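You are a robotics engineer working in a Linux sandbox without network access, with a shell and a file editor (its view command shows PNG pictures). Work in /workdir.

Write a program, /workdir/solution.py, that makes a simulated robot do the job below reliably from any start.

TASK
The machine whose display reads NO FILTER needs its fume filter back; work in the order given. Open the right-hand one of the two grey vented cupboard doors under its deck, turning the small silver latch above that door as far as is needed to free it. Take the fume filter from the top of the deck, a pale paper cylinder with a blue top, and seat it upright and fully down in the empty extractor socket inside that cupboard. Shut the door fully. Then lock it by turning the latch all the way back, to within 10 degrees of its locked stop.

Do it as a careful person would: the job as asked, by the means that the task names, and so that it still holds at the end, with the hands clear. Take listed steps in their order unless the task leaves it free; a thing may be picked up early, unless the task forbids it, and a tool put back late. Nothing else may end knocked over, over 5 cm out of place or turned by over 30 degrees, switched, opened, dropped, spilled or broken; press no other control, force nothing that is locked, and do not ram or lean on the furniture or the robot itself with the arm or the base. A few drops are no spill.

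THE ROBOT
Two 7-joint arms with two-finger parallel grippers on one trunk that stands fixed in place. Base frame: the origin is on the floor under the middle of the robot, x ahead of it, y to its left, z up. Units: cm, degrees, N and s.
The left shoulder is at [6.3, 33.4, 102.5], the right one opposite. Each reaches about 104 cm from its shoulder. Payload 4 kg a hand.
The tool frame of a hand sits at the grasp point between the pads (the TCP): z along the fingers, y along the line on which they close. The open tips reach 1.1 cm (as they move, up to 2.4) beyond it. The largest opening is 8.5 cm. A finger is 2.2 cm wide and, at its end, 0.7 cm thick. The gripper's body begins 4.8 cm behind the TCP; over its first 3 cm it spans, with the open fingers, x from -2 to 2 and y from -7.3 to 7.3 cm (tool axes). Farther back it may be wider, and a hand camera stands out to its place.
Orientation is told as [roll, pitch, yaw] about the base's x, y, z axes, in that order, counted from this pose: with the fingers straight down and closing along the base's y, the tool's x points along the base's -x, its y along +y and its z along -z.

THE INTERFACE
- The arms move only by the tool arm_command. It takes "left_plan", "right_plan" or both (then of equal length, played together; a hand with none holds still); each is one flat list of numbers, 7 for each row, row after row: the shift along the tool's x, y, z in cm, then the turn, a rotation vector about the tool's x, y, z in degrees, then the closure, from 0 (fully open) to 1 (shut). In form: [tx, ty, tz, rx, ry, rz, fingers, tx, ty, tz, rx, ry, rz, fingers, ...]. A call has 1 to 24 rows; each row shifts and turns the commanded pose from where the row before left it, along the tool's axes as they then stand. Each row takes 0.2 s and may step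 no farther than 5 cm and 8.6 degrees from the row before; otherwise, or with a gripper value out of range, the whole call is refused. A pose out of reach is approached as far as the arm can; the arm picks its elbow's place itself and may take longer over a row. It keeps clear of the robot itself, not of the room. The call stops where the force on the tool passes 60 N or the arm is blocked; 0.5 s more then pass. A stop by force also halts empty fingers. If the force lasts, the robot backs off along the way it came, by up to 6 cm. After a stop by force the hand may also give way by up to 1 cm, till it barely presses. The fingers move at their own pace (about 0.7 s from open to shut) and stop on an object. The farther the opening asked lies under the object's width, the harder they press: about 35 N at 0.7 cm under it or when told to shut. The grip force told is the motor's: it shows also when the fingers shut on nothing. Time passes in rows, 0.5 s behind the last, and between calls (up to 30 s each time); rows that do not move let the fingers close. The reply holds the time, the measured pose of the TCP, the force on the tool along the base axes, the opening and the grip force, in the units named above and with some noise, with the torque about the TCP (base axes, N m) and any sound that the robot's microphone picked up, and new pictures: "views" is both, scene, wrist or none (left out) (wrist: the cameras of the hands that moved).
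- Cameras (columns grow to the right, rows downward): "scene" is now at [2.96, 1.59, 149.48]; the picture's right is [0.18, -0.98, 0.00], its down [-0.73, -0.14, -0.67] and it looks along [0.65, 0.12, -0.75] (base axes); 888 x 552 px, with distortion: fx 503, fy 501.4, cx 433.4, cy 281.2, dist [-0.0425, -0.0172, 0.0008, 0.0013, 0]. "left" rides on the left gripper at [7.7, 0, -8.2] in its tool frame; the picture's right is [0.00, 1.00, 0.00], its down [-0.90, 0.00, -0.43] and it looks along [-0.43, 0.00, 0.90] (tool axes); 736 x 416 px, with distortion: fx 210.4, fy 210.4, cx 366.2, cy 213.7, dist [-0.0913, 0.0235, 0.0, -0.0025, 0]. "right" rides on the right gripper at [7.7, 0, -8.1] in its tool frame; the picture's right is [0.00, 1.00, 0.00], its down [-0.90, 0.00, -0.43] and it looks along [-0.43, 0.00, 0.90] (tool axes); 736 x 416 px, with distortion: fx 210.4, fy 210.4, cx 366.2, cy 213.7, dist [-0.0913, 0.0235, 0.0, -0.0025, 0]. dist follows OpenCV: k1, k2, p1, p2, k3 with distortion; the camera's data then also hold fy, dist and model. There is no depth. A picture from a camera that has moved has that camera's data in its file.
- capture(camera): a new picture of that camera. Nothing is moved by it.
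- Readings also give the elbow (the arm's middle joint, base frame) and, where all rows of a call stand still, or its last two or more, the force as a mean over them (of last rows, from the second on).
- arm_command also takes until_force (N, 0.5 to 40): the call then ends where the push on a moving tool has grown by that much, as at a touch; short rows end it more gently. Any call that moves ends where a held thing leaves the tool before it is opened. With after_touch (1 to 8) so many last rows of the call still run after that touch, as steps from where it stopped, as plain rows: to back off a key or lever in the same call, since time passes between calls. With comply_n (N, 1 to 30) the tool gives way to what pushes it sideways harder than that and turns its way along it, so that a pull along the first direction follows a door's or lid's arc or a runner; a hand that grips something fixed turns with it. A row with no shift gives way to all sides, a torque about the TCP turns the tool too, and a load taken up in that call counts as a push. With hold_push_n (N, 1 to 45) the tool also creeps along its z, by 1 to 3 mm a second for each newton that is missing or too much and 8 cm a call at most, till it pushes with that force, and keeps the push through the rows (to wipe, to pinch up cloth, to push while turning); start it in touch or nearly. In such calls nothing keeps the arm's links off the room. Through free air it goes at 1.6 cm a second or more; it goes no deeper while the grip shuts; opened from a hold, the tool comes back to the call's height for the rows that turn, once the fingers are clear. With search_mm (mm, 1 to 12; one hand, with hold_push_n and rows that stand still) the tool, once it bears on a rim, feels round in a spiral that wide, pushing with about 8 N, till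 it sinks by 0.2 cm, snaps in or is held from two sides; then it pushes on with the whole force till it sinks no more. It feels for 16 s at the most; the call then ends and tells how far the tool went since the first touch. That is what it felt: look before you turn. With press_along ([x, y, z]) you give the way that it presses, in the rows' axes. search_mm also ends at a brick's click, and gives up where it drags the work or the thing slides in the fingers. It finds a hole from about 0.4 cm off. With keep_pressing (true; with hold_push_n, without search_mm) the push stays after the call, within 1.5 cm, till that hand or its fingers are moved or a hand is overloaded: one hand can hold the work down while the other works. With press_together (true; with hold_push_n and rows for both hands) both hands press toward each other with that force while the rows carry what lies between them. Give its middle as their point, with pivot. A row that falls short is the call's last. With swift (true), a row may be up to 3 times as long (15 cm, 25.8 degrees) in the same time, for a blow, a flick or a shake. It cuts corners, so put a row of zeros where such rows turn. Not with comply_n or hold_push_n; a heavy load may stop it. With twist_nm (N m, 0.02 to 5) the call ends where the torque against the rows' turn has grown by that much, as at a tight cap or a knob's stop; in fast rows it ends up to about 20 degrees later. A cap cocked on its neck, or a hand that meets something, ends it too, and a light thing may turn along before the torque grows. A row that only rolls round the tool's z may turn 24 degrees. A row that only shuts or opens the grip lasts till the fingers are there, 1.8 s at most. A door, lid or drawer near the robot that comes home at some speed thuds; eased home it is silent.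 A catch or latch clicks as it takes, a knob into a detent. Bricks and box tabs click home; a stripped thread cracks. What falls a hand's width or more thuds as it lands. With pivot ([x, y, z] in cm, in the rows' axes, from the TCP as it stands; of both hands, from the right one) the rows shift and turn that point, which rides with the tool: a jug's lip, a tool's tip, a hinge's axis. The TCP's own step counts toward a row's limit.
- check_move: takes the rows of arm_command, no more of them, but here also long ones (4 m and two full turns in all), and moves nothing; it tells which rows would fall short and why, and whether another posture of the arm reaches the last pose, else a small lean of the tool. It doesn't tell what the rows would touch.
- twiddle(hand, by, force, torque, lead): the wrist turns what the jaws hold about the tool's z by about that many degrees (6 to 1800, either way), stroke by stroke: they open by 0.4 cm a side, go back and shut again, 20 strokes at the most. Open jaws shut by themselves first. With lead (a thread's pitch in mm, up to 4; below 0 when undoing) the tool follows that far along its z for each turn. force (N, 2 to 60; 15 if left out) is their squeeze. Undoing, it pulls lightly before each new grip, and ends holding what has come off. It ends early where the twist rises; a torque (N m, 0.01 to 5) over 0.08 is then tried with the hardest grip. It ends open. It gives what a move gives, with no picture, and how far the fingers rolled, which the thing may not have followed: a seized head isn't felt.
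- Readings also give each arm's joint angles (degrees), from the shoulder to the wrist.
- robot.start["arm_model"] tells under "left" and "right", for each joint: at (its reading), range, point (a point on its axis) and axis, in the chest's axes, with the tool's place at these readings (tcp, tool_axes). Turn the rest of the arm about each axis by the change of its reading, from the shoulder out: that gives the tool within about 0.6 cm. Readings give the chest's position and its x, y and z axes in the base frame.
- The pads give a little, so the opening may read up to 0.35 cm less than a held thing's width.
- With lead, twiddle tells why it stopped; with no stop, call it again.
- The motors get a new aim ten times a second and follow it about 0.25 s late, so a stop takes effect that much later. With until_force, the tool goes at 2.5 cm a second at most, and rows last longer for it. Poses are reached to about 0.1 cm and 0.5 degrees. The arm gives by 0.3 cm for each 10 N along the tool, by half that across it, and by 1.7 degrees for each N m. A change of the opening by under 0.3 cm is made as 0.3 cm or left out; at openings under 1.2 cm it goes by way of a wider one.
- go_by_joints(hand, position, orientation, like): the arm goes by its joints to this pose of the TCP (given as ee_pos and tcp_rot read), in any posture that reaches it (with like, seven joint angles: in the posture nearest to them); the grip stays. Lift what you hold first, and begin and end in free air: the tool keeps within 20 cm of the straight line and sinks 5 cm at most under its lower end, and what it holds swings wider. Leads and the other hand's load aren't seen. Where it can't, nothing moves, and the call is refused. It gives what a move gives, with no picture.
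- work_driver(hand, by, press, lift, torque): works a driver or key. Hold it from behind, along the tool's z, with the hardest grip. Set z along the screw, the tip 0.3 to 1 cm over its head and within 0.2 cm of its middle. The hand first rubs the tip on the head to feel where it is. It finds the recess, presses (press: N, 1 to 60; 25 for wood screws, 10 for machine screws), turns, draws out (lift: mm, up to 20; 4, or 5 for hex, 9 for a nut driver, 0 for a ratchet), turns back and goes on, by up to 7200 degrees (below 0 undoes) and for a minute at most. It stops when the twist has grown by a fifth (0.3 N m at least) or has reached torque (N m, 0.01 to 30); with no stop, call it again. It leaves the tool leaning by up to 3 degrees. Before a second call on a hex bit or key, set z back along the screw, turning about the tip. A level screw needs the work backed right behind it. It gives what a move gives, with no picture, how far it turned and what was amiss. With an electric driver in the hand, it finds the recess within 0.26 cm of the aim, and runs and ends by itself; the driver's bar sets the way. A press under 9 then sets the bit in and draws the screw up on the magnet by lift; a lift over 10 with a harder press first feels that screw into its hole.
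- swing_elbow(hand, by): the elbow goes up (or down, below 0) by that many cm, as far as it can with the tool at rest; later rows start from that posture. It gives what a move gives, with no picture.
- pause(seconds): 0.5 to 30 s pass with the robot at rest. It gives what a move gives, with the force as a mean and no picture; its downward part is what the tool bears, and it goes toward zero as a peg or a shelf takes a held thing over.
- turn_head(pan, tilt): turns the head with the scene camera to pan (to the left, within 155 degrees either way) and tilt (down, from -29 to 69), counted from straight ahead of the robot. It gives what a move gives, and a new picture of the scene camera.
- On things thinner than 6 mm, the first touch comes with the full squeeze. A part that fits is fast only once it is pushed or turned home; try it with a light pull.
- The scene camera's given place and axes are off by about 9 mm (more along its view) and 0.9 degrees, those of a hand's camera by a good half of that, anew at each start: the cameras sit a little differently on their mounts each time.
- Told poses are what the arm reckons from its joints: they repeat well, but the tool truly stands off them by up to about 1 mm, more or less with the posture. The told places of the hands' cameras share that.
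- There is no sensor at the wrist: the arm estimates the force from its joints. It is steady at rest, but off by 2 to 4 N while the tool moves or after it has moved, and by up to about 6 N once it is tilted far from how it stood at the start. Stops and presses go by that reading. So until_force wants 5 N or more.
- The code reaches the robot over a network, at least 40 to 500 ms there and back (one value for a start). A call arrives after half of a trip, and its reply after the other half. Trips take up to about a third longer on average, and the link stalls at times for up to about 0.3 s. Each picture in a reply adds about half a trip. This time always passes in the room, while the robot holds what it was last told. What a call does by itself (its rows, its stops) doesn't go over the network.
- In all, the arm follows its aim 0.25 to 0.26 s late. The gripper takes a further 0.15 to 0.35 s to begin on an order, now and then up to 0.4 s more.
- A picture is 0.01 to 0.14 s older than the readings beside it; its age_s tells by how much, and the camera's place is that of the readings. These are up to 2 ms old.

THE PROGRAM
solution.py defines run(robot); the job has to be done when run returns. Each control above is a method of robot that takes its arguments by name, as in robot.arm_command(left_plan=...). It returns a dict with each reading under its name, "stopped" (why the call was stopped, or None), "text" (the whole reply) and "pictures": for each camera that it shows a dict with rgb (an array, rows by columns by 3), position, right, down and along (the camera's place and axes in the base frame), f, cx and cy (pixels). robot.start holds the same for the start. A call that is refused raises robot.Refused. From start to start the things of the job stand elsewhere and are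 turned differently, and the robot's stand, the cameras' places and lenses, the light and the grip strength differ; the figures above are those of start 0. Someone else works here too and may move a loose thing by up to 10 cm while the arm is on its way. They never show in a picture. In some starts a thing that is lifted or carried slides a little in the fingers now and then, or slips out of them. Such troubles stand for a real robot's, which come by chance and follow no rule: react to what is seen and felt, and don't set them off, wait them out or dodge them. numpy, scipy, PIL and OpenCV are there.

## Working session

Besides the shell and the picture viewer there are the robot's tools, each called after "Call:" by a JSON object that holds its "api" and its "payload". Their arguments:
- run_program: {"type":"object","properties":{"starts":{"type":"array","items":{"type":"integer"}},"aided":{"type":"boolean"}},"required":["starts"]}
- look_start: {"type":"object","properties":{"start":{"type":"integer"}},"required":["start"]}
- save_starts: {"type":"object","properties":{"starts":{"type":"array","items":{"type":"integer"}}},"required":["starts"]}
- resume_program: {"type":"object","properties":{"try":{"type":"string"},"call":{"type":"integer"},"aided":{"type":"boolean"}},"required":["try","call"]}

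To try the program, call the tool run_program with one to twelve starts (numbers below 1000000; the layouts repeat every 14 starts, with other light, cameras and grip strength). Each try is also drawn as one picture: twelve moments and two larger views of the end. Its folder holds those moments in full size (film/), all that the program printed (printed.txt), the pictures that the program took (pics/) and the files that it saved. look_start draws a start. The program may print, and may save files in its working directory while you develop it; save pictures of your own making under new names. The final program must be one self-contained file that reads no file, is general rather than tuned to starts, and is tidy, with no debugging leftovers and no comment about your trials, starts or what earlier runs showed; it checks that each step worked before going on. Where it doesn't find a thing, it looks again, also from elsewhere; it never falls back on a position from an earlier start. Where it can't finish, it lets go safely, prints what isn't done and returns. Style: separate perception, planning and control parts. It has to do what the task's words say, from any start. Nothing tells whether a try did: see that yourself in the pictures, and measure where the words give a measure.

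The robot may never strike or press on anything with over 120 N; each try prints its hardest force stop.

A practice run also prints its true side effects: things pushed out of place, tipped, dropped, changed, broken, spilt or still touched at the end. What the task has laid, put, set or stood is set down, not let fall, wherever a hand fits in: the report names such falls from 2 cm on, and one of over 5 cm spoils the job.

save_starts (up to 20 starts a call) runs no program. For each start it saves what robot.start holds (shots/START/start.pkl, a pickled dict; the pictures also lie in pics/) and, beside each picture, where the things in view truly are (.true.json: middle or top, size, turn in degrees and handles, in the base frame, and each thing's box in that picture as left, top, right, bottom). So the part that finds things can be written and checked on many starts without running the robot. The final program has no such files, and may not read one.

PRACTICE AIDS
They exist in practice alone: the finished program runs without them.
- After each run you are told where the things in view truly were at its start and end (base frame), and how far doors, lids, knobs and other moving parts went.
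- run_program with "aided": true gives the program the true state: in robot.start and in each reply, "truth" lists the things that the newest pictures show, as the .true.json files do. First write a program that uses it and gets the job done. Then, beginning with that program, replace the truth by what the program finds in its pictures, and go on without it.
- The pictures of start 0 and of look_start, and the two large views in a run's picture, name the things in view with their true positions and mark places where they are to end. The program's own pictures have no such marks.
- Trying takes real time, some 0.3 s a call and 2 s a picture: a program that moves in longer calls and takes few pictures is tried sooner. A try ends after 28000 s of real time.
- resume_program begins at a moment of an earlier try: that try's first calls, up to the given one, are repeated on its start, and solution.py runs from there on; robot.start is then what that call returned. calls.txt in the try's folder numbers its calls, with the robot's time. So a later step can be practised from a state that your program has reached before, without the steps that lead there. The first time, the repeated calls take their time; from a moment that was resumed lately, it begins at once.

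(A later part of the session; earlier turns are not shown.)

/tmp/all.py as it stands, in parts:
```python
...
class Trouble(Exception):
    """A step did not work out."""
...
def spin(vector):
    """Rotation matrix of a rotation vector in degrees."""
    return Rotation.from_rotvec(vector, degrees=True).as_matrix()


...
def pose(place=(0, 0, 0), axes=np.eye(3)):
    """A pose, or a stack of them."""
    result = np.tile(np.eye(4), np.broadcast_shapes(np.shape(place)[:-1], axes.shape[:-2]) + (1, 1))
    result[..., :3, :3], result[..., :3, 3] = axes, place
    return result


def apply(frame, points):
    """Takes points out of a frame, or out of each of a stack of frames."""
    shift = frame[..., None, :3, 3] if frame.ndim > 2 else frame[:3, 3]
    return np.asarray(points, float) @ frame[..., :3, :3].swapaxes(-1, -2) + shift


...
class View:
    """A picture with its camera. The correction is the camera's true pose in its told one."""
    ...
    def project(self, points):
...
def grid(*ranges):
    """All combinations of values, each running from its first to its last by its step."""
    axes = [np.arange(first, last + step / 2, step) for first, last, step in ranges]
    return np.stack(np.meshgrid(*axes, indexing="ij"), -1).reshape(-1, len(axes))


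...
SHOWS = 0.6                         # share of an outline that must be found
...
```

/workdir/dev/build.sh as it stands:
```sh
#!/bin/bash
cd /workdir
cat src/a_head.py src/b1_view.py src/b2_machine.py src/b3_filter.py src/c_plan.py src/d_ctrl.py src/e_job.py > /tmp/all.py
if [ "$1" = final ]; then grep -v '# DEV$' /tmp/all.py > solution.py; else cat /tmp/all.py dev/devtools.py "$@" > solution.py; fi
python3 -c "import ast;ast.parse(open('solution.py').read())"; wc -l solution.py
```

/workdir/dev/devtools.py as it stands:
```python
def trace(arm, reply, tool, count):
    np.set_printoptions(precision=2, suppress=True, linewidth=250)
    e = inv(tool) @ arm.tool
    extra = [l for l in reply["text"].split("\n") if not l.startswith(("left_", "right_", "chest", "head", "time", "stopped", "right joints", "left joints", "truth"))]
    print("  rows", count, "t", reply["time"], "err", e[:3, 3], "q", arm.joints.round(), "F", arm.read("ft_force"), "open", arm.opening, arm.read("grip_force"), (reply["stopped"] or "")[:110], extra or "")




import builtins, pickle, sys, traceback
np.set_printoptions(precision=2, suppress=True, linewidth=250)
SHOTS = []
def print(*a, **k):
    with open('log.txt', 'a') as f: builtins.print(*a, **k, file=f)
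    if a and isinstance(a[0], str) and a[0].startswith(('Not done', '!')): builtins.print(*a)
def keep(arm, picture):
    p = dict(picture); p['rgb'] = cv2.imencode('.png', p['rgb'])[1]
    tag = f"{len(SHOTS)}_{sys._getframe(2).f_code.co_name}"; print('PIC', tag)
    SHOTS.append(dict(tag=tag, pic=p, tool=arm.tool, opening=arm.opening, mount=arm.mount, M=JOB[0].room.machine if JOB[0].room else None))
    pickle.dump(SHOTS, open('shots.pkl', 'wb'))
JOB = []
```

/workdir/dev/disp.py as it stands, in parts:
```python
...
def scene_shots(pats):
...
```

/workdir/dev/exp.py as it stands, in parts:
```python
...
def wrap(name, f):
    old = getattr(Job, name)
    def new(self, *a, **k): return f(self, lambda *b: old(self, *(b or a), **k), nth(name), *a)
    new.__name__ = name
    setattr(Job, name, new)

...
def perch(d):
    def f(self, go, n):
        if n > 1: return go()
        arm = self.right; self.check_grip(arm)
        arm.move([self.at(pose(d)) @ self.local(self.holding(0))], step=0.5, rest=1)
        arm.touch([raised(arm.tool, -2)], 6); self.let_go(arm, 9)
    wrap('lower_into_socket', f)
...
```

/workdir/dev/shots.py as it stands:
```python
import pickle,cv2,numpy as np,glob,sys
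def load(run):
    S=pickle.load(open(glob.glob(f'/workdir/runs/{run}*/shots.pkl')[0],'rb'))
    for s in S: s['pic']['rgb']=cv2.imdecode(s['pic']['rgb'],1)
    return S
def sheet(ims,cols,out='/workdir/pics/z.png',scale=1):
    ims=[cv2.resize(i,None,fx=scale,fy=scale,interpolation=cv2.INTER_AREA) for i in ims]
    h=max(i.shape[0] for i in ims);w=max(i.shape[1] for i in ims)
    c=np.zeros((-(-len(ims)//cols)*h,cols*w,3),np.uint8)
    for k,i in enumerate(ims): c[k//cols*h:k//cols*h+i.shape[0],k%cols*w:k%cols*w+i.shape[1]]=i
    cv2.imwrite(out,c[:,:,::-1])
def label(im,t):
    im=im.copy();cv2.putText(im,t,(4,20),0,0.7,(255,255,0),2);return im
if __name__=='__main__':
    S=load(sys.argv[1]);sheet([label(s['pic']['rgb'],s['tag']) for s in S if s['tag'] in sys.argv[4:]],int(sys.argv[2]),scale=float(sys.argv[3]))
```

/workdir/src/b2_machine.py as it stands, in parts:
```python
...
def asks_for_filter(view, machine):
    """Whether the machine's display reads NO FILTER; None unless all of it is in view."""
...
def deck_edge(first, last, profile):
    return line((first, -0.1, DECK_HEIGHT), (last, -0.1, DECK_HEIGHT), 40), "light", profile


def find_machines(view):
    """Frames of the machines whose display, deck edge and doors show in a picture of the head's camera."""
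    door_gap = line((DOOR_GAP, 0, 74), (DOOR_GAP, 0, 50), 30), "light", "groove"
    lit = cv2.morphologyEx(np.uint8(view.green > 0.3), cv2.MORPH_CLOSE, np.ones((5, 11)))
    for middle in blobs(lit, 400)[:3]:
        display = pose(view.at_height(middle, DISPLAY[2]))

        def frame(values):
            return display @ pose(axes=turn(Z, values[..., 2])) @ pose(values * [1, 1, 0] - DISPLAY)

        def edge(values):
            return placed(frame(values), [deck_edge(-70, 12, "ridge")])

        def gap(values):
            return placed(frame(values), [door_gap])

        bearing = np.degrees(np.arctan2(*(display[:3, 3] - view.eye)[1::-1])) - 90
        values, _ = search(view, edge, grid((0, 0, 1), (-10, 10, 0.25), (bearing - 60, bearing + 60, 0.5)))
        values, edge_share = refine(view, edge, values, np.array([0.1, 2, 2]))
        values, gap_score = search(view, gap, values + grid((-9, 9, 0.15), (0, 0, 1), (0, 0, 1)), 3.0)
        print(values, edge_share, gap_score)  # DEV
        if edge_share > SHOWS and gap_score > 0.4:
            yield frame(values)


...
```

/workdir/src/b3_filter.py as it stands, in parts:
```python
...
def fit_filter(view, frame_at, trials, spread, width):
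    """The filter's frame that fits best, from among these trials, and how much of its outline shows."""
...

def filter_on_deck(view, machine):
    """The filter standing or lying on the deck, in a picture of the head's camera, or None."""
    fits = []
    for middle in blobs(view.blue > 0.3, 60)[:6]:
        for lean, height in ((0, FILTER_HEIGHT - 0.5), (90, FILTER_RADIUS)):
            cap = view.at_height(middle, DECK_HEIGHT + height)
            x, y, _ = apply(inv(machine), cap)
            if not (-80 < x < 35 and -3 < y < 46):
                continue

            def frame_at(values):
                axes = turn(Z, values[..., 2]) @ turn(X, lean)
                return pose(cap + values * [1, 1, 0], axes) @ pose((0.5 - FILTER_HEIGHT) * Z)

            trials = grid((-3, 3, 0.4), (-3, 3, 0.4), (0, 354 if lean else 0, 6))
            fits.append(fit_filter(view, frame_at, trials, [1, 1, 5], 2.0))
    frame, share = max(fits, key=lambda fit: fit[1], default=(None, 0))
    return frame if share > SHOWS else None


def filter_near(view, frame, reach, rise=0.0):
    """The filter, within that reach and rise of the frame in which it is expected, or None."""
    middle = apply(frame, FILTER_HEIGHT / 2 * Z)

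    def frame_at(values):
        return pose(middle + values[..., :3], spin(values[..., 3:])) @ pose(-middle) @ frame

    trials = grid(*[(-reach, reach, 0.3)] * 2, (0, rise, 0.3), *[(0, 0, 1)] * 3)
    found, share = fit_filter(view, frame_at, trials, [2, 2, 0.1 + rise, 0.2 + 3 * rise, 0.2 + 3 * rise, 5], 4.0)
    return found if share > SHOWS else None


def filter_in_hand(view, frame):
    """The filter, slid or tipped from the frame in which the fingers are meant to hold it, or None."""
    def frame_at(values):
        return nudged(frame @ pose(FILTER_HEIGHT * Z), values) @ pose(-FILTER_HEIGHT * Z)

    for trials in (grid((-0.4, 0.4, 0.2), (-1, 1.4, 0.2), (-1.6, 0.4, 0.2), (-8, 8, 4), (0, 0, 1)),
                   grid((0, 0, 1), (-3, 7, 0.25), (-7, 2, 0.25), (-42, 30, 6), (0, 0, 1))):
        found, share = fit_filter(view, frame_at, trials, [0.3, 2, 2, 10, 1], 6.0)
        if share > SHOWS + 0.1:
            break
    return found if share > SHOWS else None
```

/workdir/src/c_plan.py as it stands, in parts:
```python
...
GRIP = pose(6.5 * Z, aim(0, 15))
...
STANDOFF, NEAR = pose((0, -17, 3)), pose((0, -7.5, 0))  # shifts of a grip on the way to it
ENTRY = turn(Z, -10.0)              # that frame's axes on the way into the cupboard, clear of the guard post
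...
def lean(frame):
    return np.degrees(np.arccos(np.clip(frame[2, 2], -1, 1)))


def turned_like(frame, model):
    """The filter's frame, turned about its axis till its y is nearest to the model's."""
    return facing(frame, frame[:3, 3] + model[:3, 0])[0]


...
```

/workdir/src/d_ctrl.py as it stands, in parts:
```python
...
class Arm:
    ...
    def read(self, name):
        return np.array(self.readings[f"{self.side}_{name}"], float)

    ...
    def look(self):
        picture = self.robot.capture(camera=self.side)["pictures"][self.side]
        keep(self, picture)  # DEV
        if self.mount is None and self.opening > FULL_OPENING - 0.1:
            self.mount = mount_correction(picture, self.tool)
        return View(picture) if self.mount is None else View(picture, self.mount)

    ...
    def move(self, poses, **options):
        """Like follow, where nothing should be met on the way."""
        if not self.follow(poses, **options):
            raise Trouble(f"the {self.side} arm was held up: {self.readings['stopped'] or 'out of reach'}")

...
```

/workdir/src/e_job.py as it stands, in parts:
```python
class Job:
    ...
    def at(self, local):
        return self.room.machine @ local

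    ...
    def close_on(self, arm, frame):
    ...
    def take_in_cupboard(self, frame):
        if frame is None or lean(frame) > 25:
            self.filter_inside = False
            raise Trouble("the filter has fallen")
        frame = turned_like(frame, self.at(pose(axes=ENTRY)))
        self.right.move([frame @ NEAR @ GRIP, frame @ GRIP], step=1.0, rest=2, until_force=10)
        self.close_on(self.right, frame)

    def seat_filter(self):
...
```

View /workdir/runs/016_start42/film.png

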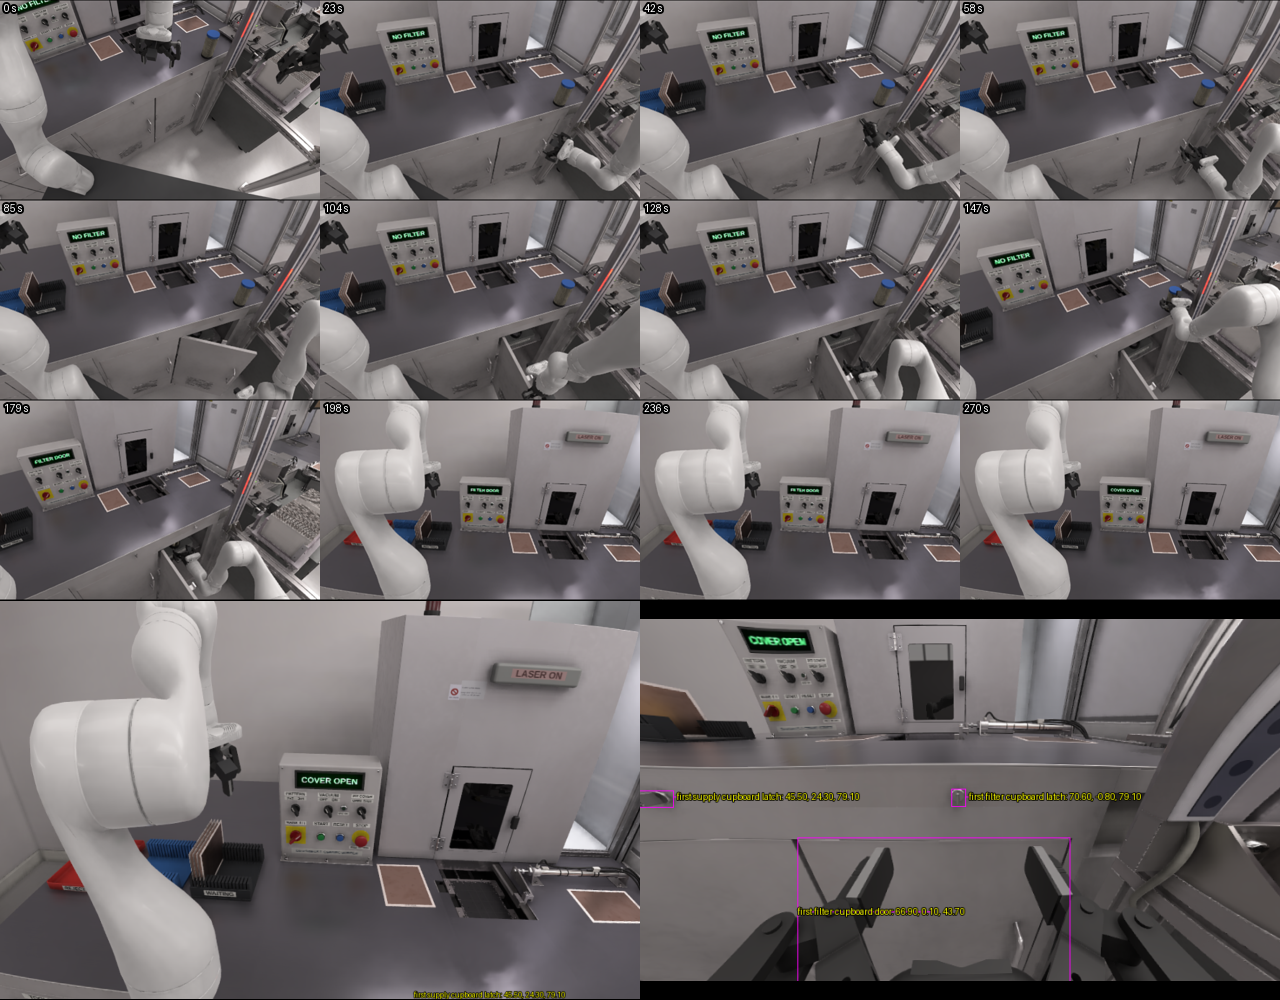

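```bash
cd /workdir && for s in 35 36 37 38 39 40 41 42 43 44 45 46; do echo "== $s $(grep -B1 '^screen' runs/016_start$s/log.txt | grep -v '^--\|^PIC\|^  rows' | tr '\n' '|' | cut -c1-250)"; done; sed -n 1,16p runs/016_start42/log.txt | cut -c1-160; cat dev/disp.py
```

```text
== 35 [  0.45  -0.97 -44.84] 1.0 0.99999744|screen 8421 (44, 24, 190, 46)|screen 8445 (50, 33, 192, 45)|
== 36 [ -0.45   1.88 -45.45] 0.95 0.9993673|screen 8117 (53, 35, 186, 45)|screen 7868 (53, 35, 187, 44)|
== 37 [ -0.45   0.4  -45.4 ] 1.0 0.99999917|screen 8042 (53, 30, 188, 45)|screen 7854 (41, 39, 188, 45)|
== 38 [ -0.3    3.14 -45.14] 1.0 0.9953129|screen 8034 (50, 39, 186, 46)|screen 8163 (72, 37, 190, 46)|
== 39 [  0.    -0.05 -44.6 ] 1.0 0.9999966|screen 8243 (49, 28, 188, 45)|screen 8079 (53, 34, 190, 45)|
== 40 [  1.8   -5.82 -43.94] 1.0 0.9999983|screen 9503 (30, 0, 193, 55)|[  0.9   -7.74 -44.27] 0.825 0.9999996|screen 9282 (30, 0, 196, 48)|screen 9331 (43, 0, 193, 50)|
== 41 [  0.9   -6.79 -45.19] 1.0 0.9687572|screen 9828 (41, 0, 194, 52)|screen 8505 (19, 9, 193, 46)|
== 42 [ -0.6    0.98 -45.89] 1.0 0.99999946|screen 8293 (54, 31, 188, 47)|screen 8104 (52, 35, 187, 46)|
== 43 [  0.9   -1.29 -45.36] 1.0 0.9999982|screen 8429 (39, 23, 190, 46)|screen 8472 (59, 28, 192, 45)|
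== 44 [  1.05  -3.9  -44.93] 1.0 0.99999833|screen 8481 (40, 14, 191, 47)|screen 8298 (39, 20, 191, 46)|
== 45 [  0.6   -1.94 -45.91] 1.0 0.9999962|screen 8465 (42, 21, 190, 46)|screen 8155 (77, 20, 189, 45)|
== 46 [  0.45  -1.69 -44.  ] 1.0 0.9999958|screen 8103 (45, 22, 188, 46)|screen 7691 (50, 17, 186, 43)|
STEP find_machine
  joints t 2.4 [-23.  10. -11.  73.   4.  92. 144.] off 3.2
  joints t 4.8 [-60.   0.   0.  70.   0. 100. 145.] off 9.2
PIC 0_find_machine
[ -0.6    0.98 -45.89] 1.0 0.99999946
screen 8293 (54, 31, 188, 47)
STEP find_latch
  rows 4 t 7.9 err [ 0.   -0.01 -0.01] q [102. -14.  75.  84.  13.  99. 154.] F [ 0.3  0.  -0.6] open 8.52 0.1  
travel 3 6.5
  joints t 15.8 [ 73.   9.  54. 101.  22.  43. 111.] off 3.4
  joints t 20.2 [ 36.  41.  25. 123.  35. -29.  56.] off 1.6
  joints t 22.6 [ 17.  54.  12. 126.  39. -60.  34.] off 1.7
  joints t 24.9 [ -1.  67.   0. 128.  44. -91.  11.] off 2.0
PIC 1_find_latch
front [0.35 1.25 1.18] 1.0 0.92348164
STEP unlock
import sys,glob,pickle,re,numpy as np,cv2
sys.path.insert(0,'/workdir/dev')
from shots import sheet,label
src=''.join(open(f'/workdir/src/{n}.py').read() for n in('a_head','b1_view','b2_machine','b3_filter','c_plan'))
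src='\n'.join(l for l in src.split('\n') if not l.endswith('# DEV'))
exec(src)
def scene_shots(pats):
    for pat in pats:
        for d in sorted(glob.glob(f'/workdir/runs/{pat}*/shots.pkl')):
            S=pickle.load(open(d,'rb')); L=open(d.replace('shots.pkl','log.txt')).read()
            M=[s['M'] for s in S if s['M'] is not None]
            for k,s in enumerate(S):
                if not s['tag'].endswith(('find_machine','look_toward')): continue
                s['pic']['rgb']=cv2.imdecode(s['pic']['rgb'],1)
                after=re.search(f"PIC {s['tag']}\n(.*)\n(.*)",L)
                done=bool(after and after.group(1).startswith('screen') and k>10 and 'start28' not in d and 'start25' not in d)
                yield d.split('/')[3]+' '+s['tag'],View(s['pic']),s['M'],not done
if __name__=='__main__':
    out=[]
    for name,view,M,asks in scene_shots(['010','011','012','013','014']):
        if M is None:
            ms=list(find_machines(view))
            if not ms: print('no machine',name); continue
            M=ms[0]
        spots = grid((5, -5, -0.1), (0, 0, 1), (-14, 14, 0.1))[:, ::-1].reshape(101, 281, 3)
        pixels = view.project(apply(M @ pose(DISPLAY, turn(X, -DISPLAY_LEAN)), spots))
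        out.append((name,asks,view.sample('green',pixels),view.sample('light',pixels),asks_for_filter(view,M)))
        if out[-1][-1]!=asks: print(name,asks,out[-1][-1])
    pickle.dump(out,open('/tmp/disp.pkl','wb')); print(len(out))
```

```bash
cd /workdir && python3 - <<'E'
def sub(f,a,b):
    s=open(f).read(); assert s.count(a)==1,(f,a,s.count(a)); open(f,'w').write(s.replace(a,b))
sub('src/b2_machine.py',"spots = grid((5, -5, -0.1), (0, 0, 1), (-14, 14, 0.1))[:, ::-1].reshape(101, 281, 3)","spots = grid((10, -8, -0.1), (0, 0, 1), (-17, 17, 0.1))[:, ::-1].reshape(181, 341, 3)")
sub('src/b2_machine.py',"(-10, 10, 0.25), (bearing","(-14, 14, 0.25), (bearing")
E
cat > /tmp/t.py <<'E'
import sys,time
sys.path.insert(0,'/workdir/dev')
from disp import *
rng=np.random.default_rng(1)
bad=0;n=0
for name,view,M,asks in scene_shots(['012','014','015','016']):
    if M is None:
        base=view.pose.copy(); res=[]
        for k in range(4):
            view.pose=base@pose(rng.normal(0,0.3,3)*(k>0),spin(rng.normal(0,0.45,3)*(k>0)))
            ms=list(find_machines(view))
            res.append((None if not ms else ms[0][:2,3].round(1).tolist(), None if not ms else bool(asks_for_filter(view,ms[0]))))
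        p=np.array([r[0] for r in res if r[0]])
        ok=all(r[1] for r in res) and np.ptp(p,axis=0).max()<4
        n+=1
        if not ok: print(name,res); bad+=1
    else:
        r=asks_for_filter(view,M); n+=1
        if r is None or bool(r)!=asks: print(name,asks,r); bad+=1
print(n,bad)
E
time python3 /tmp/t.py
```

```text
012_start21 0_find_machine [([69.0, 4.1], True), ([67.4, 3.4], True), ([72.0, 4.3], True), ([68.4, 4.6], True)]
014_start28 0_find_machine [([68.7, -2.6], True), ([71.1, -3.9], True), ([67.0, -3.5], True), ([69.1, -1.9], True)]
015_start25 27_look_toward True False
015_start28 18_look_toward True False
016_start40 1_find_machine [(None, None), (None, None), (None, None), (None, None)]
187 5
real	0m50.192s
user	0m49.165s
sys	0m0.615s
```

```bash
cd /workdir && cat > /tmp/t2.py <<'E'
import sys
sys.path.insert(0,'/workdir/dev')
from disp import *
import disp
src=''.join(open(f'/workdir/src/{n}.py').read() for n in('a_head','b1_view','b2_machine'))
exec(src)
S=pickle.load(open('/workdir/runs/016_start40/shots.pkl','rb'))
ims=[]
for s in S[:2]:
    s['pic']['rgb']=cv2.imdecode(s['pic']['rgb'],1); v=View(s['pic'])
    ms=list(find_machines(v)); im=s['pic']['rgb'][...,::-1].copy()
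    for m in ms:
        for p in v.project(apply(m,deck_edge(-70,12,'ridge')[0])): cv2.circle(im,tuple(int(x) for x in p),1,(0,0,255),-1)
    ims.append(im)
cv2.imwrite('/workdir/pics/z.png',np.vstack(ims))
E
python3 /tmp/t2.py
```

```text
[  1.80000473  -5.81533108 -43.93796629] 1.0 0.9999983
```

View /workdir/pics/z.png

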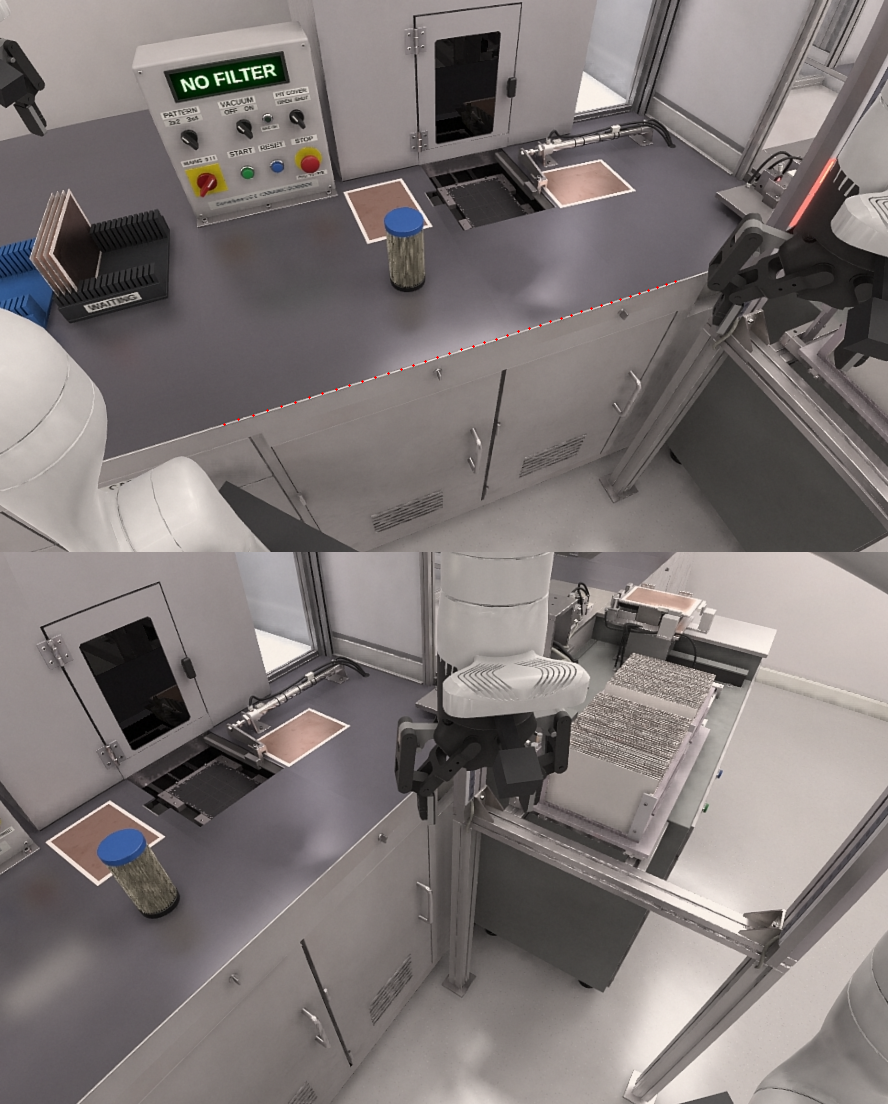

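```bash
cd /workdir && python3 - <<'E'
import pickle,numpy as np
T={35:(71.1,10.5),36:(87.3,21.6),37:(83.9,5.6),38:(79.9,20.2),39:(61.7,32.6),40:(57.1,34.2),41:(72.7,18.7),42:(80.8,-9.7),43:(85.7,21.2),44:(58.1,37.5),45:(73.4,15.8),46:(64.2,21.1)}
for s,t in T.items():
    S=pickle.load(open(f'runs/016_start{s}/shots.pkl','rb'))
    c=[x for x in S if x['tag'].endswith('close_on')][0]
    print(s,(c['tool'][:2,3]-t).round(2))
E
ls runs/016_start44; cat runs/016_start44/printed.txt | head
```

```text
35 [0.07 0.09]
36 [0.08 0.1 ]
37 [0.13 0.22]
38 [0.   0.09]
39 [0.04 0.12]
40 [0.   0.13]
41 [0.03 0.11]
42 [0.09 0.3 ]
43 [0.13 0.13]
44 [0.06 0.16]
45 [-0.01  0.1 ]
46 [0.07 0.17]
calls.txt
film
film.png
log.txt
pics
printed.txt
shots.pkl
solution.py
```

```bash
cd /workdir && grep "^PIC" runs/016_start44/log.txt | tr '\n' ' '; sed -n 1,30p dev/shots.py
```

```text
PIC 0_find_machine PIC 1_find_latch PIC 2_look_at_latch PIC 3_look_at_latch PIC 4_look_at_door PIC 5_look_at_door PIC 6_find_socket PIC 7_find_socket PIC 8_look_toward PIC 9_close_in PIC 10_close_in PIC 11_close_on PIC 12_check_grip PIC 13_check_grip PIC 14_check_grip PIC 15_check_grip PIC 16_check_grip PIC 17_check_grip PIC 18_look_inside PIC 19_look_toward PIC 20_look_at_door PIC 21_look_at_door PIC 22_look_at_latch PIC 23_look_at_latch import pickle,cv2,numpy as np,glob,sys
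def load(run):
    S=pickle.load(open(glob.glob(f'/workdir/runs/{run}*/shots.pkl')[0],'rb'))
    for s in S: s['pic']['rgb']=cv2.imdecode(s['pic']['rgb'],1)
    return S
def sheet(ims,cols,out='/workdir/pics/z.png',scale=1):
    ims=[cv2.resize(i,None,fx=scale,fy=scale,interpolation=cv2.INTER_AREA) for i in ims]
    h=max(i.shape[0] for i in ims);w=max(i.shape[1] for i in ims)
    c=np.zeros((-(-len(ims)//cols)*h,cols*w,3),np.uint8)
    for k,i in enumerate(ims): c[k//cols*h:k//cols*h+i.shape[0],k%cols*w:k%cols*w+i.shape[1]]=i
    cv2.imwrite(out,c[:,:,::-1])
def label(im,t):
    im=im.copy();cv2.putText(im,t,(4,20),0,0.7,(255,255,0),2);return im
if __name__=='__main__':
    S=load(sys.argv[1]);sheet([label(s['pic']['rgb'],s['tag']) for s in S if s['tag'] in sys.argv[4:]],int(sys.argv[2]),scale=float(sys.argv[3]))
```

```bash
cd /workdir && python3 dev/shots.py 016_start44 2 0.85 6_find_socket 7_find_socket 14_check_grip 18_look_inside
```

```text
(no output)
```

View /workdir/pics/z.png

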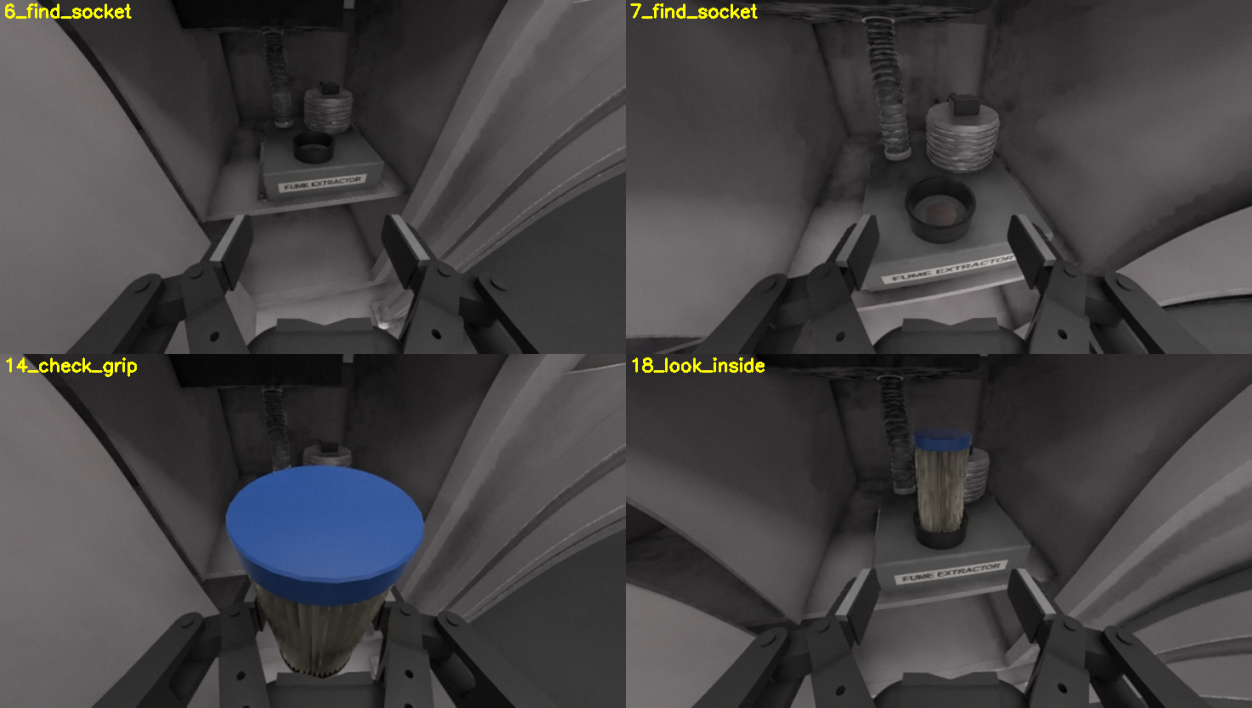

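```bash
cd /workdir && cat > /tmp/e2.py <<'E'
def EXP():
    n = int(os.getcwd().split('start')[-1])
    if n == 35: perch((1.0, 0, 0))
    if n == 36: perch((0, -1.2, 0))
    if n == 37:
        def f(self, go, n):
            r = go()
            return (r[0], False) if n <= 2 else r
        wrap('look_inside', f)
E
dev/build.sh dev/exp.py /tmp/e2.py
```

```text
1462 solution.py
```

Call:
{"api": "run_program", "payload": {"starts": [35,36,37]}}

```text
start 35: the program ran to its end; ended at 275 s after 115 calls; force stops 0; side effects: none; picture: runs/017_start35/film.png
truly, at the start (base frame, cm): first filter cupboard door middle [66.9, 7.2, 43.7], turned to 0.0 degrees (shut 0.0, open 95.0); fume filter middle [71.1, 10.5, 93.0], turned -81.0 degrees; first filter cupboard latch middle [69.6, 7.2, 79.4], turned to 25.0 degrees (shut 0.0, open 90.0); first supply cupboard latch middle [45.5, 31.4, 79.1], turned to 0.0 degrees (shut 0.0, open 90.0); ceramic blank middle [64.8, -35.8, 90.5], turned -45.0 degrees; ceramic blank middle [65.3, -36.2, 90.4], turned -45.0 degrees; ceramic blank middle [65.7, -36.6, 90.4], turned -45.0 degrees; ceramic blank middle [66.1, -37.0, 90.4], turned -45.0 degrees; ceramic blank middle [66.5, -37.5, 90.5], turned -45.0 degrees; ceramic blank middle [67.0, -37.9, 90.5], turned -45.0 degrees; ceramic blank middle [67.4, -38.4, 90.5], turned -45.0 degrees; ceramic blank middle [67.9, -38.8, 90.4], turned -45.0 degrees; ceramic blank middle [68.2, -39.2, 90.5], turned -45.0 degrees; ceramic blank middle [68.7, -39.6, 90.4], turned -45.0 degrees; ceramic blank middle [69.2, -40.1, 90.5], turned -45.0 degrees; ceramic blank middle [69.6, -40.5, 90.4], turned -45.0 degrees
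truly, at the end (base frame, cm): first filter cupboard door middle [66.9, 7.2, 43.7], turned to -0.0 degrees (shut 0.0, open 95.0); fume filter middle [77.2, 14.8, 58.5], turned -35.0 degrees; first filter cupboard latch middle [70.6, 6.3, 79.1], turned to -0.0 degrees (shut 0.0, open 90.0); ceramic blank middle [64.8, -35.8, 90.5], turned -45.0 degrees; ceramic blank middle [65.3, -36.2, 90.4], turned -45.0 degrees; ceramic blank middle [65.7, -36.6, 90.4], turned -45.0 degrees; ceramic blank middle [66.1, -37.0, 90.4], turned -45.0 degrees; ceramic blank middle [66.5, -37.5, 90.5], turned -45.0 degrees; ceramic blank middle [67.0, -37.9, 90.5], turned -45.0 degrees; ceramic blank middle [67.4, -38.4, 90.5], turned -45.0 degrees; ceramic blank middle [67.9, -38.8, 90.4], turned -45.0 degrees; ceramic blank middle [68.2, -39.2, 90.5], turned -45.0 degrees; ceramic blank middle [68.7, -39.6, 90.4], turned -45.0 degrees; ceramic blank middle [69.2, -40.1, 90.5], turned -45.0 degrees; ceramic blank middle [69.6, -40.5, 90.4], turned -45.0 degrees; first supply cupboard latch middle [45.5, 31.4, 79.1], turned to 0.0 degrees (shut 0.0, open 90.0)
truly, parts that move: first filter cupboard door turns from 0 (shut) to 95 (open) degrees: 0 at the start, 0 to 91 on the way, -0 at the end; first filter cupboard latch turns from 0 (shut) to 90 (open) degrees: 25 at the start, -0 to 86.8 on the way, -0 at the end; first supply cupboard latch turns from 0 (shut) to 90 (open) degrees: 0 at the start, 0 to 0 on the way, 0 at the end; first cover switch turns from 0 (shut) to 60 (open) degrees: 0 at the start, 0 to 0 on the way, 0 at the end; first pattern switch turns from 0 (shut) to 60 (open) degrees: 0 at the start, 0 to 0 on the way, 0 at the end; first supply cupboard door turns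 from 0 (shut) to 95 (open) degrees: 0 at the start, 0 to 0 on the way, 0 at the end; first chuck fixture slides from 0 (shut) to 323 (open) mm: 0 at the start, 0 to 0 on the way, 0 at the end; first pit shutter slides from 200 (shut) to 0 (open) mm: 0 at the start, 0 to 0 on the way, 0 at the end

start 36: the program ran to its end; ended at 278 s after 134 calls; force stops 0; side effects: none; picture: runs/017_start36/film.png
truly, at the start (base frame, cm): first filter cupboard door middle [73.9, 7.2, 43.7], turned to 0.0 degrees (shut 0.0, open 95.0); fume filter middle [87.3, 21.6, 93.0], turned -33.0 degrees; first filter cupboard latch middle [76.7, 7.3, 79.4], turned to 25.0 degrees (shut 0.0, open 90.0); first supply cupboard latch middle [52.6, 31.4, 79.1], turned to 0.0 degrees (shut 0.0, open 90.0); ceramic blank middle [71.9, -35.7, 90.5], turned -45.0 degrees; ceramic blank middle [72.3, -36.1, 90.4], turned -45.0 degrees; ceramic blank middle [72.8, -36.6, 90.4], turned -45.0 degrees; ceramic blank middle [73.2, -37.0, 90.4], turned -45.0 degrees; ceramic blank middle [73.6, -37.5, 90.5], turned -45.0 degrees; ceramic blank middle [74.1, -37.9, 90.5], turned -45.0 degrees; ceramic blank middle [74.5, -38.3, 90.5], turned -45.0 degrees
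truly, at the end (base frame, cm): first filter cupboard door middle [47.1, 5.8, 43.7], turned to 91.1 degrees (shut 0.0, open 95.0); fume filter middle [87.0, 20.8, 56.6], turned -19.0 degrees; first extractor socket top [84.1, 14.9, 51.5], turned -45.0 degrees; first filter cupboard latch middle [75.3, 8.6, 82.2], turned to 87.1 degrees (shut 0.0, open 90.0); ceramic blank middle [71.9, -35.7, 90.5], turned -45.0 degrees; ceramic blank middle [72.3, -36.1, 90.4], turned -45.0 degrees; ceramic blank middle [72.8, -36.6, 90.4], turned -45.0 degrees; ceramic blank middle [73.2, -37.0, 90.4], turned -45.0 degrees; ceramic blank middle [73.6, -37.5, 90.5], turned -45.0 degrees; ceramic blank middle [74.1, -37.9, 90.5], turned -45.0 degrees; ceramic blank middle [74.5, -38.3, 90.5], turned -45.0 degrees
truly, parts that move: first filter cupboard door turns from 0 (shut) to 95 (open) degrees: 0 at the start, 0 to 91.1 on the way, 91.1 at the end; first filter cupboard latch turns from 0 (shut) to 90 (open) degrees: 25 at the start, 19.5 to 87.1 on the way, 87.1 at the end; first supply cupboard latch turns from 0 (shut) to 90 (open) degrees: 0 at the start, 0 to 0 on the way, 0 at the end; first supply cupboard door turns from 0 (shut) to 95 (open) degrees: 0 at the start, 0 to 0 on the way, 0 at the end; first chuck fixture slides from 0 (shut) to 323 (open) mm: 0 at the start, 0 to 0 on the way, 0 at the end; first pit shutter slides from 200 (shut) to 0 (open) mm: 0 at the start, 0 to 0 on the way, 0 at the end; first hood door turns from 0 (shut) to 110 (open) degrees: 0 at the start, 0 to 0 on the way, 0 at the end
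! trouble: the filter has slid too far in the fingers 153.2
! trouble: the filter isn't seated 212.0
! trouble: the filter has fallen 223.8
! trouble: the filter isn't on the deck 246.6
! trouble: the filter isn't on the deck 246.6
! trouble: the filter isn't on the deck 246.6
! trouble: the filter isn't on the deck 246.6
! trouble: the filter isn't on the deck 246.6
! trouble: the filter isn't on the deck 246.6
! trouble: the filter isn't on the deck 246.6
Not done: seat the filter, shut the door, lock the door (the filter isn't on the deck).

start 37: the program ran to its end; ended at 312 s after 130 calls; force stops 0; side effects: none; picture: runs/017_start37/film.png
truly, at the start (base frame, cm): first filter cupboard door middle [66.9, 0.1, 43.7], turned to 0.0 degrees (shut 0.0, open 95.0); fume filter middle [83.9, 5.6, 93.0], turned 15.0 degrees; first filter cupboard latch middle [69.6, 0.2, 79.4], turned to 25.0 degrees (shut 0.0, open 90.0); first supply cupboard latch middle [45.5, 24.3, 79.1], turned to 0.0 degrees (shut 0.0, open 90.0)
truly, at the end (base frame, cm): first filter cupboard door middle [66.9, 0.1, 43.7], turned to -0.0 degrees (shut 0.0, open 95.0); fume filter middle [77.1, 7.8, 58.5], turned 25.0 degrees; first filter cupboard latch middle [70.6, -0.8, 79.1], turned to -0.0 degrees (shut 0.0, open 90.0); ceramic blank middle [64.8, -42.8, 90.5], turned -45.0 degrees; ceramic blank middle [65.3, -43.2, 90.4], turned -45.0 degrees; ceramic blank middle [65.7, -43.7, 90.4], turned -45.0 degrees; ceramic blank middle [66.1, -44.1, 90.4], turned -45.0 degrees; ceramic blank middle [66.5, -44.6, 90.5], turned -45.0 degrees; ceramic blank middle [67.0, -45.0, 90.5], turned -45.0 degrees; ceramic blank middle [67.4, -45.4, 90.5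], turned -45.0 degrees; ceramic blank middle [67.9, -45.8, 90.4], turned -45.0 degrees; ceramic blank middle [68.2, -46.3, 90.5], turned -45.0 degrees; ceramic blank middle [68.7, -46.7, 90.4], turned -45.0 degrees; ceramic blank middle [69.2, -47.1, 90.5], turned -45.0 degrees; ceramic blank middle [69.6, -47.6, 90.4], turned -45.0 degrees; ceramic blank middle [70.1, -48.0, 90.5], turned -45.0 degrees
truly, parts that move: first filter cupboard door turns from 0 (shut) to 95 (open) degrees: 0 at the start, 0 to 90.4 on the way, -0 at the end; first filter cupboard latch turns from 0 (shut) to 90 (open) degrees: 25 at the start, -0 to 88.6 on the way, -0 at the end; first supply cupboard latch turns from 0 (shut) to 90 (open) degrees: 0 at the start, 0 to 0 on the way, 0 at the end; first vacuum switch turns from 0 (shut) to 60 (open) degrees: 0 at the start, 0 to 0 on the way, 0 at the end; first cover switch turns from 0 (shut) to 60 (open) degrees: 0 at the start, 0 to 0 on the way, 0 at the end; first pattern switch turns from 0 (shut) to 60 (open) degrees: 0 at the start, 0 to 0 on the way, 0 at the end; first stop button slides from 0 (shut) to 5 (open) mm: 0 at the start, 0 to 0 on the way, 0 at the end; first reset button slides from 0 (shut) to 4 (open) mm: -0 at the start, -0 to -0 on the way, -0 at the end
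! trouble: the filter isn't seated 189.9
! trouble: the filter isn't between the fingers 213.6
```

```bash
cd /workdir && for s in 36 37; do echo "=== $s"; grep -v "^  rows\|^  joints" runs/017_start$s/log.txt | cut -c1-170 | sed -n '/socket at/,/STEP shut/p' | head -48; done
```

```text
=== 36
socket at [-1.46 13.21 51.51]
PIC 8_look_toward
   filter [0.24 0.09 0.  ] 0.8 0.96 0.72
   filter [ -0.2    0.19 276.82] 0.51 0.48 0.21
   filter [-1.2  -2.37  0.  ] 0.23 0.23 -0.01
travel 3 4.6
PIC 9_close_in
   filter [ 1.6   0.48  0.15  0.02 -0.1   0.  ] 0.82 0.95 0.7
PIC 10_close_in
   filter [ 0.07 -0.   -0.06  0.23 -0.2   0.21] 0.81 0.89 0.7
PIC 11_close_on
   filter [ 0.08  0.05 -0.1   0.47  0.32] 0.78 0.84 0.75
PIC 12_check_grip
   filter [-0.    0.01 -0.02 -0.18  0.11] 0.8 0.76 0.74
grip [-0.02 -0.06  6.71] pitch 15.2 foot [-4.01 20.36 88.97] lean 0.8
PIC 13_check_grip
   filter [ 0.41  1.41 -1.88  3.36  0.98] 0.49 0.42 0.73
   filter [ 0.07  2.4  -3.08  0.38  0.25] 0.82 0.9 0.72
grip [-0.07 -2.49  9.81] pitch 15.6 foot [-4.23  5.67 86.04] lean 0.5
! trouble: the filter has slid too far in the fingers 153.2
PIC 14_check_grip
   filter [-0.   -0.01 -0.01  0.1  -0.04] 0.83 0.9 0.73
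grip [-0.07 -2.48  9.82] pitch 15.7 foot [-4.22  5.68 86.03] lean 0.5
STEP seat_filter
PIC 15_look_toward
   filter [0.22 0.04 0.  ] 0.76 0.98 0.65
   filter [ -0.27   0.05 281.21] 0.49 0.44 0.43
   filter [-1.27 -2.46 -0.  ] 0.22 0.24 -0.01
travel 1 10.2
PIC 16_close_in
   filter [ 1.55  0.32  0.1   0.18  0.08 -0.  ] 0.81 0.92 0.7
PIC 17_close_in
   filter [-0.03 -0.01 -0.07  0.4  -0.32 -0.95] 0.82 0.97 0.7
PIC 18_close_on
   filter [ 0.03 -0.08 -0.04  0.04 -0.24] 0.78 0.76 0.7
PIC 19_check_grip
   filter [ 0.01  0.03 -0.05  0.06  0.1 ] 0.77 0.76 0.71
grip [-0.06  0.05  6.66] pitch 15.1 foot [-4.16  5.7  89.01] lean 0.7
PIC 20_check_grip
   filter [-0.01  0.01  0.07 -0.1   0.03] 0.77 0.79 0.68
grip [-0.05  0.05  6.59] pitch 15.0 foot [-4.79  3.22 89.01] lean 0.5
PIC 21_check_grip
   filter [-0.02 -0.07  0.03 -0.07 -0.19] 0.78 0.83 0.72
grip [-0.06  0.13  6.56] pitch 14.9 foot [ -5.8  -11.62  55.63] lean 0.4
PIC 22_check_grip
   filter [ 0.02  0.04 -0.01 -0.48 -0.15] 0.73 0.81 0.67
grip [-0.1   0.15  6.57] pitch 14.5 foot [-3.04  4.29 55.49] lean 0.6
PIC 23_check_grip
=== 37
socket at [-1.18 13.28 51.5 ]
PIC 8_look_toward
   filter [ 0.47  0.06 -0.  ] 0.76 0.87 0.75
   filter [ -0.3    0.04 267.51] 0.53 0.4 0.26
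   filter [-1.12 -2.32  0.  ] 0.21 0.19 -0.01
travel 3 4.8
PIC 9_close_in
   filter [ 3.34 -0.99  0.08 -0.11 -0.13  0.  ] 0.77 0.88 0.7
PIC 10_close_in
   filter [-0.08  0.02 -0.06  0.05 -0.12  0.2 ] 0.77 0.94 0.7
PIC 11_close_on
   filter [ 0.01 -0.15 -0.   -0.01 -0.01] 0.82 0.9 0.71
PIC 12_check_grip
   filter [-0.01  0.03 -0.01 -0.05  0.03] 0.81 0.85 0.71
grip [0.02 0.15 6.43] pitch 15.0 foot [ 5.3  16.49 89.06] lean 0.2
PIC 13_check_grip
   filter [-0.03  0.05 -0.02 -0.07 -0.15] 0.8 0.86 0.72
grip [0.03 0.11 6.45] pitch 14.9 foot [ 1.69  3.23 88.99] lean 0.2
PIC 14_check_grip
   filter [ 0.03 -0.06  0.07  0.14 -0.1 ] 0.8 0.9 0.66
grip [-0.01  0.16  6.38] pitch 15.1 foot [ -5.48 -11.44  55.54] lean 0.1
PIC 15_check_grip
   filter [-0.01 -0.04 -0.03 -0.14 -0.06] 0.79 0.9 0.73
grip [-0.01  0.22  6.41] pitch 14.9 foot [-2.73  4.38 55.52] lean 0.2
PIC 16_check_grip
   filter [-0.01  0.05 -0.   -0.19  0.11] 0.59 0.77 0.48
grip [0.01 0.2  6.41] pitch 14.8 foot [-1.12 13.21 55.49] lean 0.2
PIC 17_check_grip
   filter [ 0.01  0.   -0.01 -0.1  -0.06] 0.67 0.84 0.51
grip [-0.01  0.21  6.42] pitch 14.7 foot [-1.11 13.37 51.52] lean 0.4
PIC 18_look_inside
   filter [ 0.52  0.6  -0.01  0.98 -0.77 -0.  ] 0.71 0.81 0.63
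PIC 19_look_toward
screen 7793 (75, 88, 186, 44)
inside (array([-0.06,  0.95, -0.01]), np.float64(1.2484584215011583)) asks False
! trouble: the filter isn't seated 189.9
STEP seat_filter
PIC 20_look_inside
   filter [ 0.62  0.52 -0.02  0.68 -1.12 -0.  ] 0.74 0.81 0.62
PIC 21_look_toward
screen 7796 (75, 87, 187, 45)
inside (array([ 0.13,  0.95, -0.02]), np.float64(1.3071434137569573)) asks False
PIC 22_close_on
   filter [-0.   -0.62  0.06 -1.36 -0.27] 0.62 0.69 0.46
   filter [  0.04   0.21  -1.64 -15.46  -0.98] 0.55 0.46 0.61
! trouble: the filter isn't between the fingers 213.6
STEP seat_filter
PIC 23_look_inside
```

```bash
cd /workdir && python3 - <<'E'
def sub(f,a,b):
    s=open(f).read(); assert s.count(a)==1,(f,a,s.count(a)); open(f,'w').write(s.replace(a,b))
sub('src/b3_filter.py','''    for trials in (grid((-0.4, 0.4, 0.2), (-1, 1.4, 0.2), (-1.6, 0.4, 0.2), (-8, 8, 4), (0, 0, 1)),
                   grid((0, 0, 1), (-3, 7, 0.25), (-7, 2, 0.25), (-42, 30, 6), (0, 0, 1))):
        found, share = fit_filter(view, frame_at, trials, [0.3, 2, 2, 10, 1], 6.0)
        if share > SHOWS + 0.1:
            break
    return found if share > SHOWS else None
''','''    fits = []
    for trials in (grid((-0.4, 0.4, 0.2), (-1, 1.4, 0.2), (-1.6, 0.4, 0.2), (-8, 8, 4), (0, 0, 1)),
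                   grid((0, 0, 1), (-3, 7, 0.25), (-7, 2, 0.25), (-42, 30, 6), (0, 0, 1))):
        fits.append(fit_filter(view, frame_at, trials, [0.3, 2, 2, 10, 1], 6.0))
        if fits[-1][1] > SHOWS + 0.1:
            break
    return best_fit(fits)
''')
sub('src/b3_filter.py','''    frame, share = max(fits, key=lambda fit: fit[1], default=(None, 0))
    return frame if share > SHOWS else None
''','''    return best_fit(fits)
''')
sub('src/b3_filter.py','''    found, share = fit_filter(view, frame_at, trials, [2, 2, 0.1 + rise, 0.2 + 3 * rise, 0.2 + 3 * rise, 5], 4.0)
    return found if share > SHOWS else None
''','''    spread = [2, 2, 0.1 + rise, 0.2 + 3 * rise, 0.2 + 3 * rise, 5]
    return best_fit([fit_filter(view, frame_at, trials, spread, 4.0)])
''')
sub('src/b3_filter.py','''def filter_on_deck(view, machine):''','''def best_fit(fits):
    frame, share = max(fits, key=lambda fit: fit[1], default=(None, 0))
    return frame if share > SHOWS else None


def filter_on_deck(view, machine):''')
sub('src/e_job.py','''        if frame is None or lean(frame) > 25:
            self.filter_inside = False
            raise Trouble("the filter has fallen")
        frame = turned_like(frame, self.at(pose(axes=ENTRY)))
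        self.right.move([frame @ NEAR @ GRIP, frame @ GRIP], step=1.0, rest=2, until_force=10)
        self.close_on(self.right, frame)
''','''        arm, entry = self.right, self.at(pose(axes=ENTRY))
        if frame is None or lean(frame) > 25:
            self.filter_inside = False
            raise Trouble("the filter has fallen")
        arm.move([turned_like(frame, entry) @ NEAR @ GRIP], step=1.0, rest=2, until_force=10)
        seen = filter_near(arm.look(), frame, 2, 0.6)
        if seen is None:
            raise Trouble("the filter isn't where it was")
        frame = turned_like(seen, entry)
        arm.move([frame @ GRIP], step=1.0, rest=2, until_force=10)
        self.close_on(arm, frame)
''')
E
cat > /tmp/e2.py <<'E'
def EXP():
    n = int(os.getcwd().split('start')[-1])
    def f(self, go, n):
        r = go()
        return (r[0], False) if n <= 2 else r
    wrap('look_inside', f)
E
dev/build.sh dev/exp.py /tmp/e2.py; grep "^   filter" runs/016_*/log.txt | awk '{s=$(NF-1); if (s>0.55 && s<0.74) print}' | cut -c1-140
```

```text
1469 solution.py
runs/016_start36/log.txt:   filter [-0.01  0.1  -0.04  0.01  0.02] 0.65 0.73 0.51
runs/016_start38/log.txt:   filter [ 0.01  0.04 -0.06 -0.19 -0.05] 0.58 0.68 0.55
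runs/016_start38/log.txt:   filter [ 0.01  0.04 -0.06 -0.19 -0.05] 0.58 0.68 0.55
runs/016_start40/log.txt:   filter [  0.1   -0.9  313.03] 0.49 0.58 0.73
runs/016_start44/log.txt:   filter [ -0.32   0.47 323.02] 0.51 0.58 0.71
runs/016_start44/log.txt:   filter [-0.07  0.07  0.02 -0.4  -0.53] 0.67 0.73 0.57
runs/016_start45/log.txt:   filter [ 0.01  0.06 -0.02  0.02 -0.07] 0.64 0.73 0.55
```

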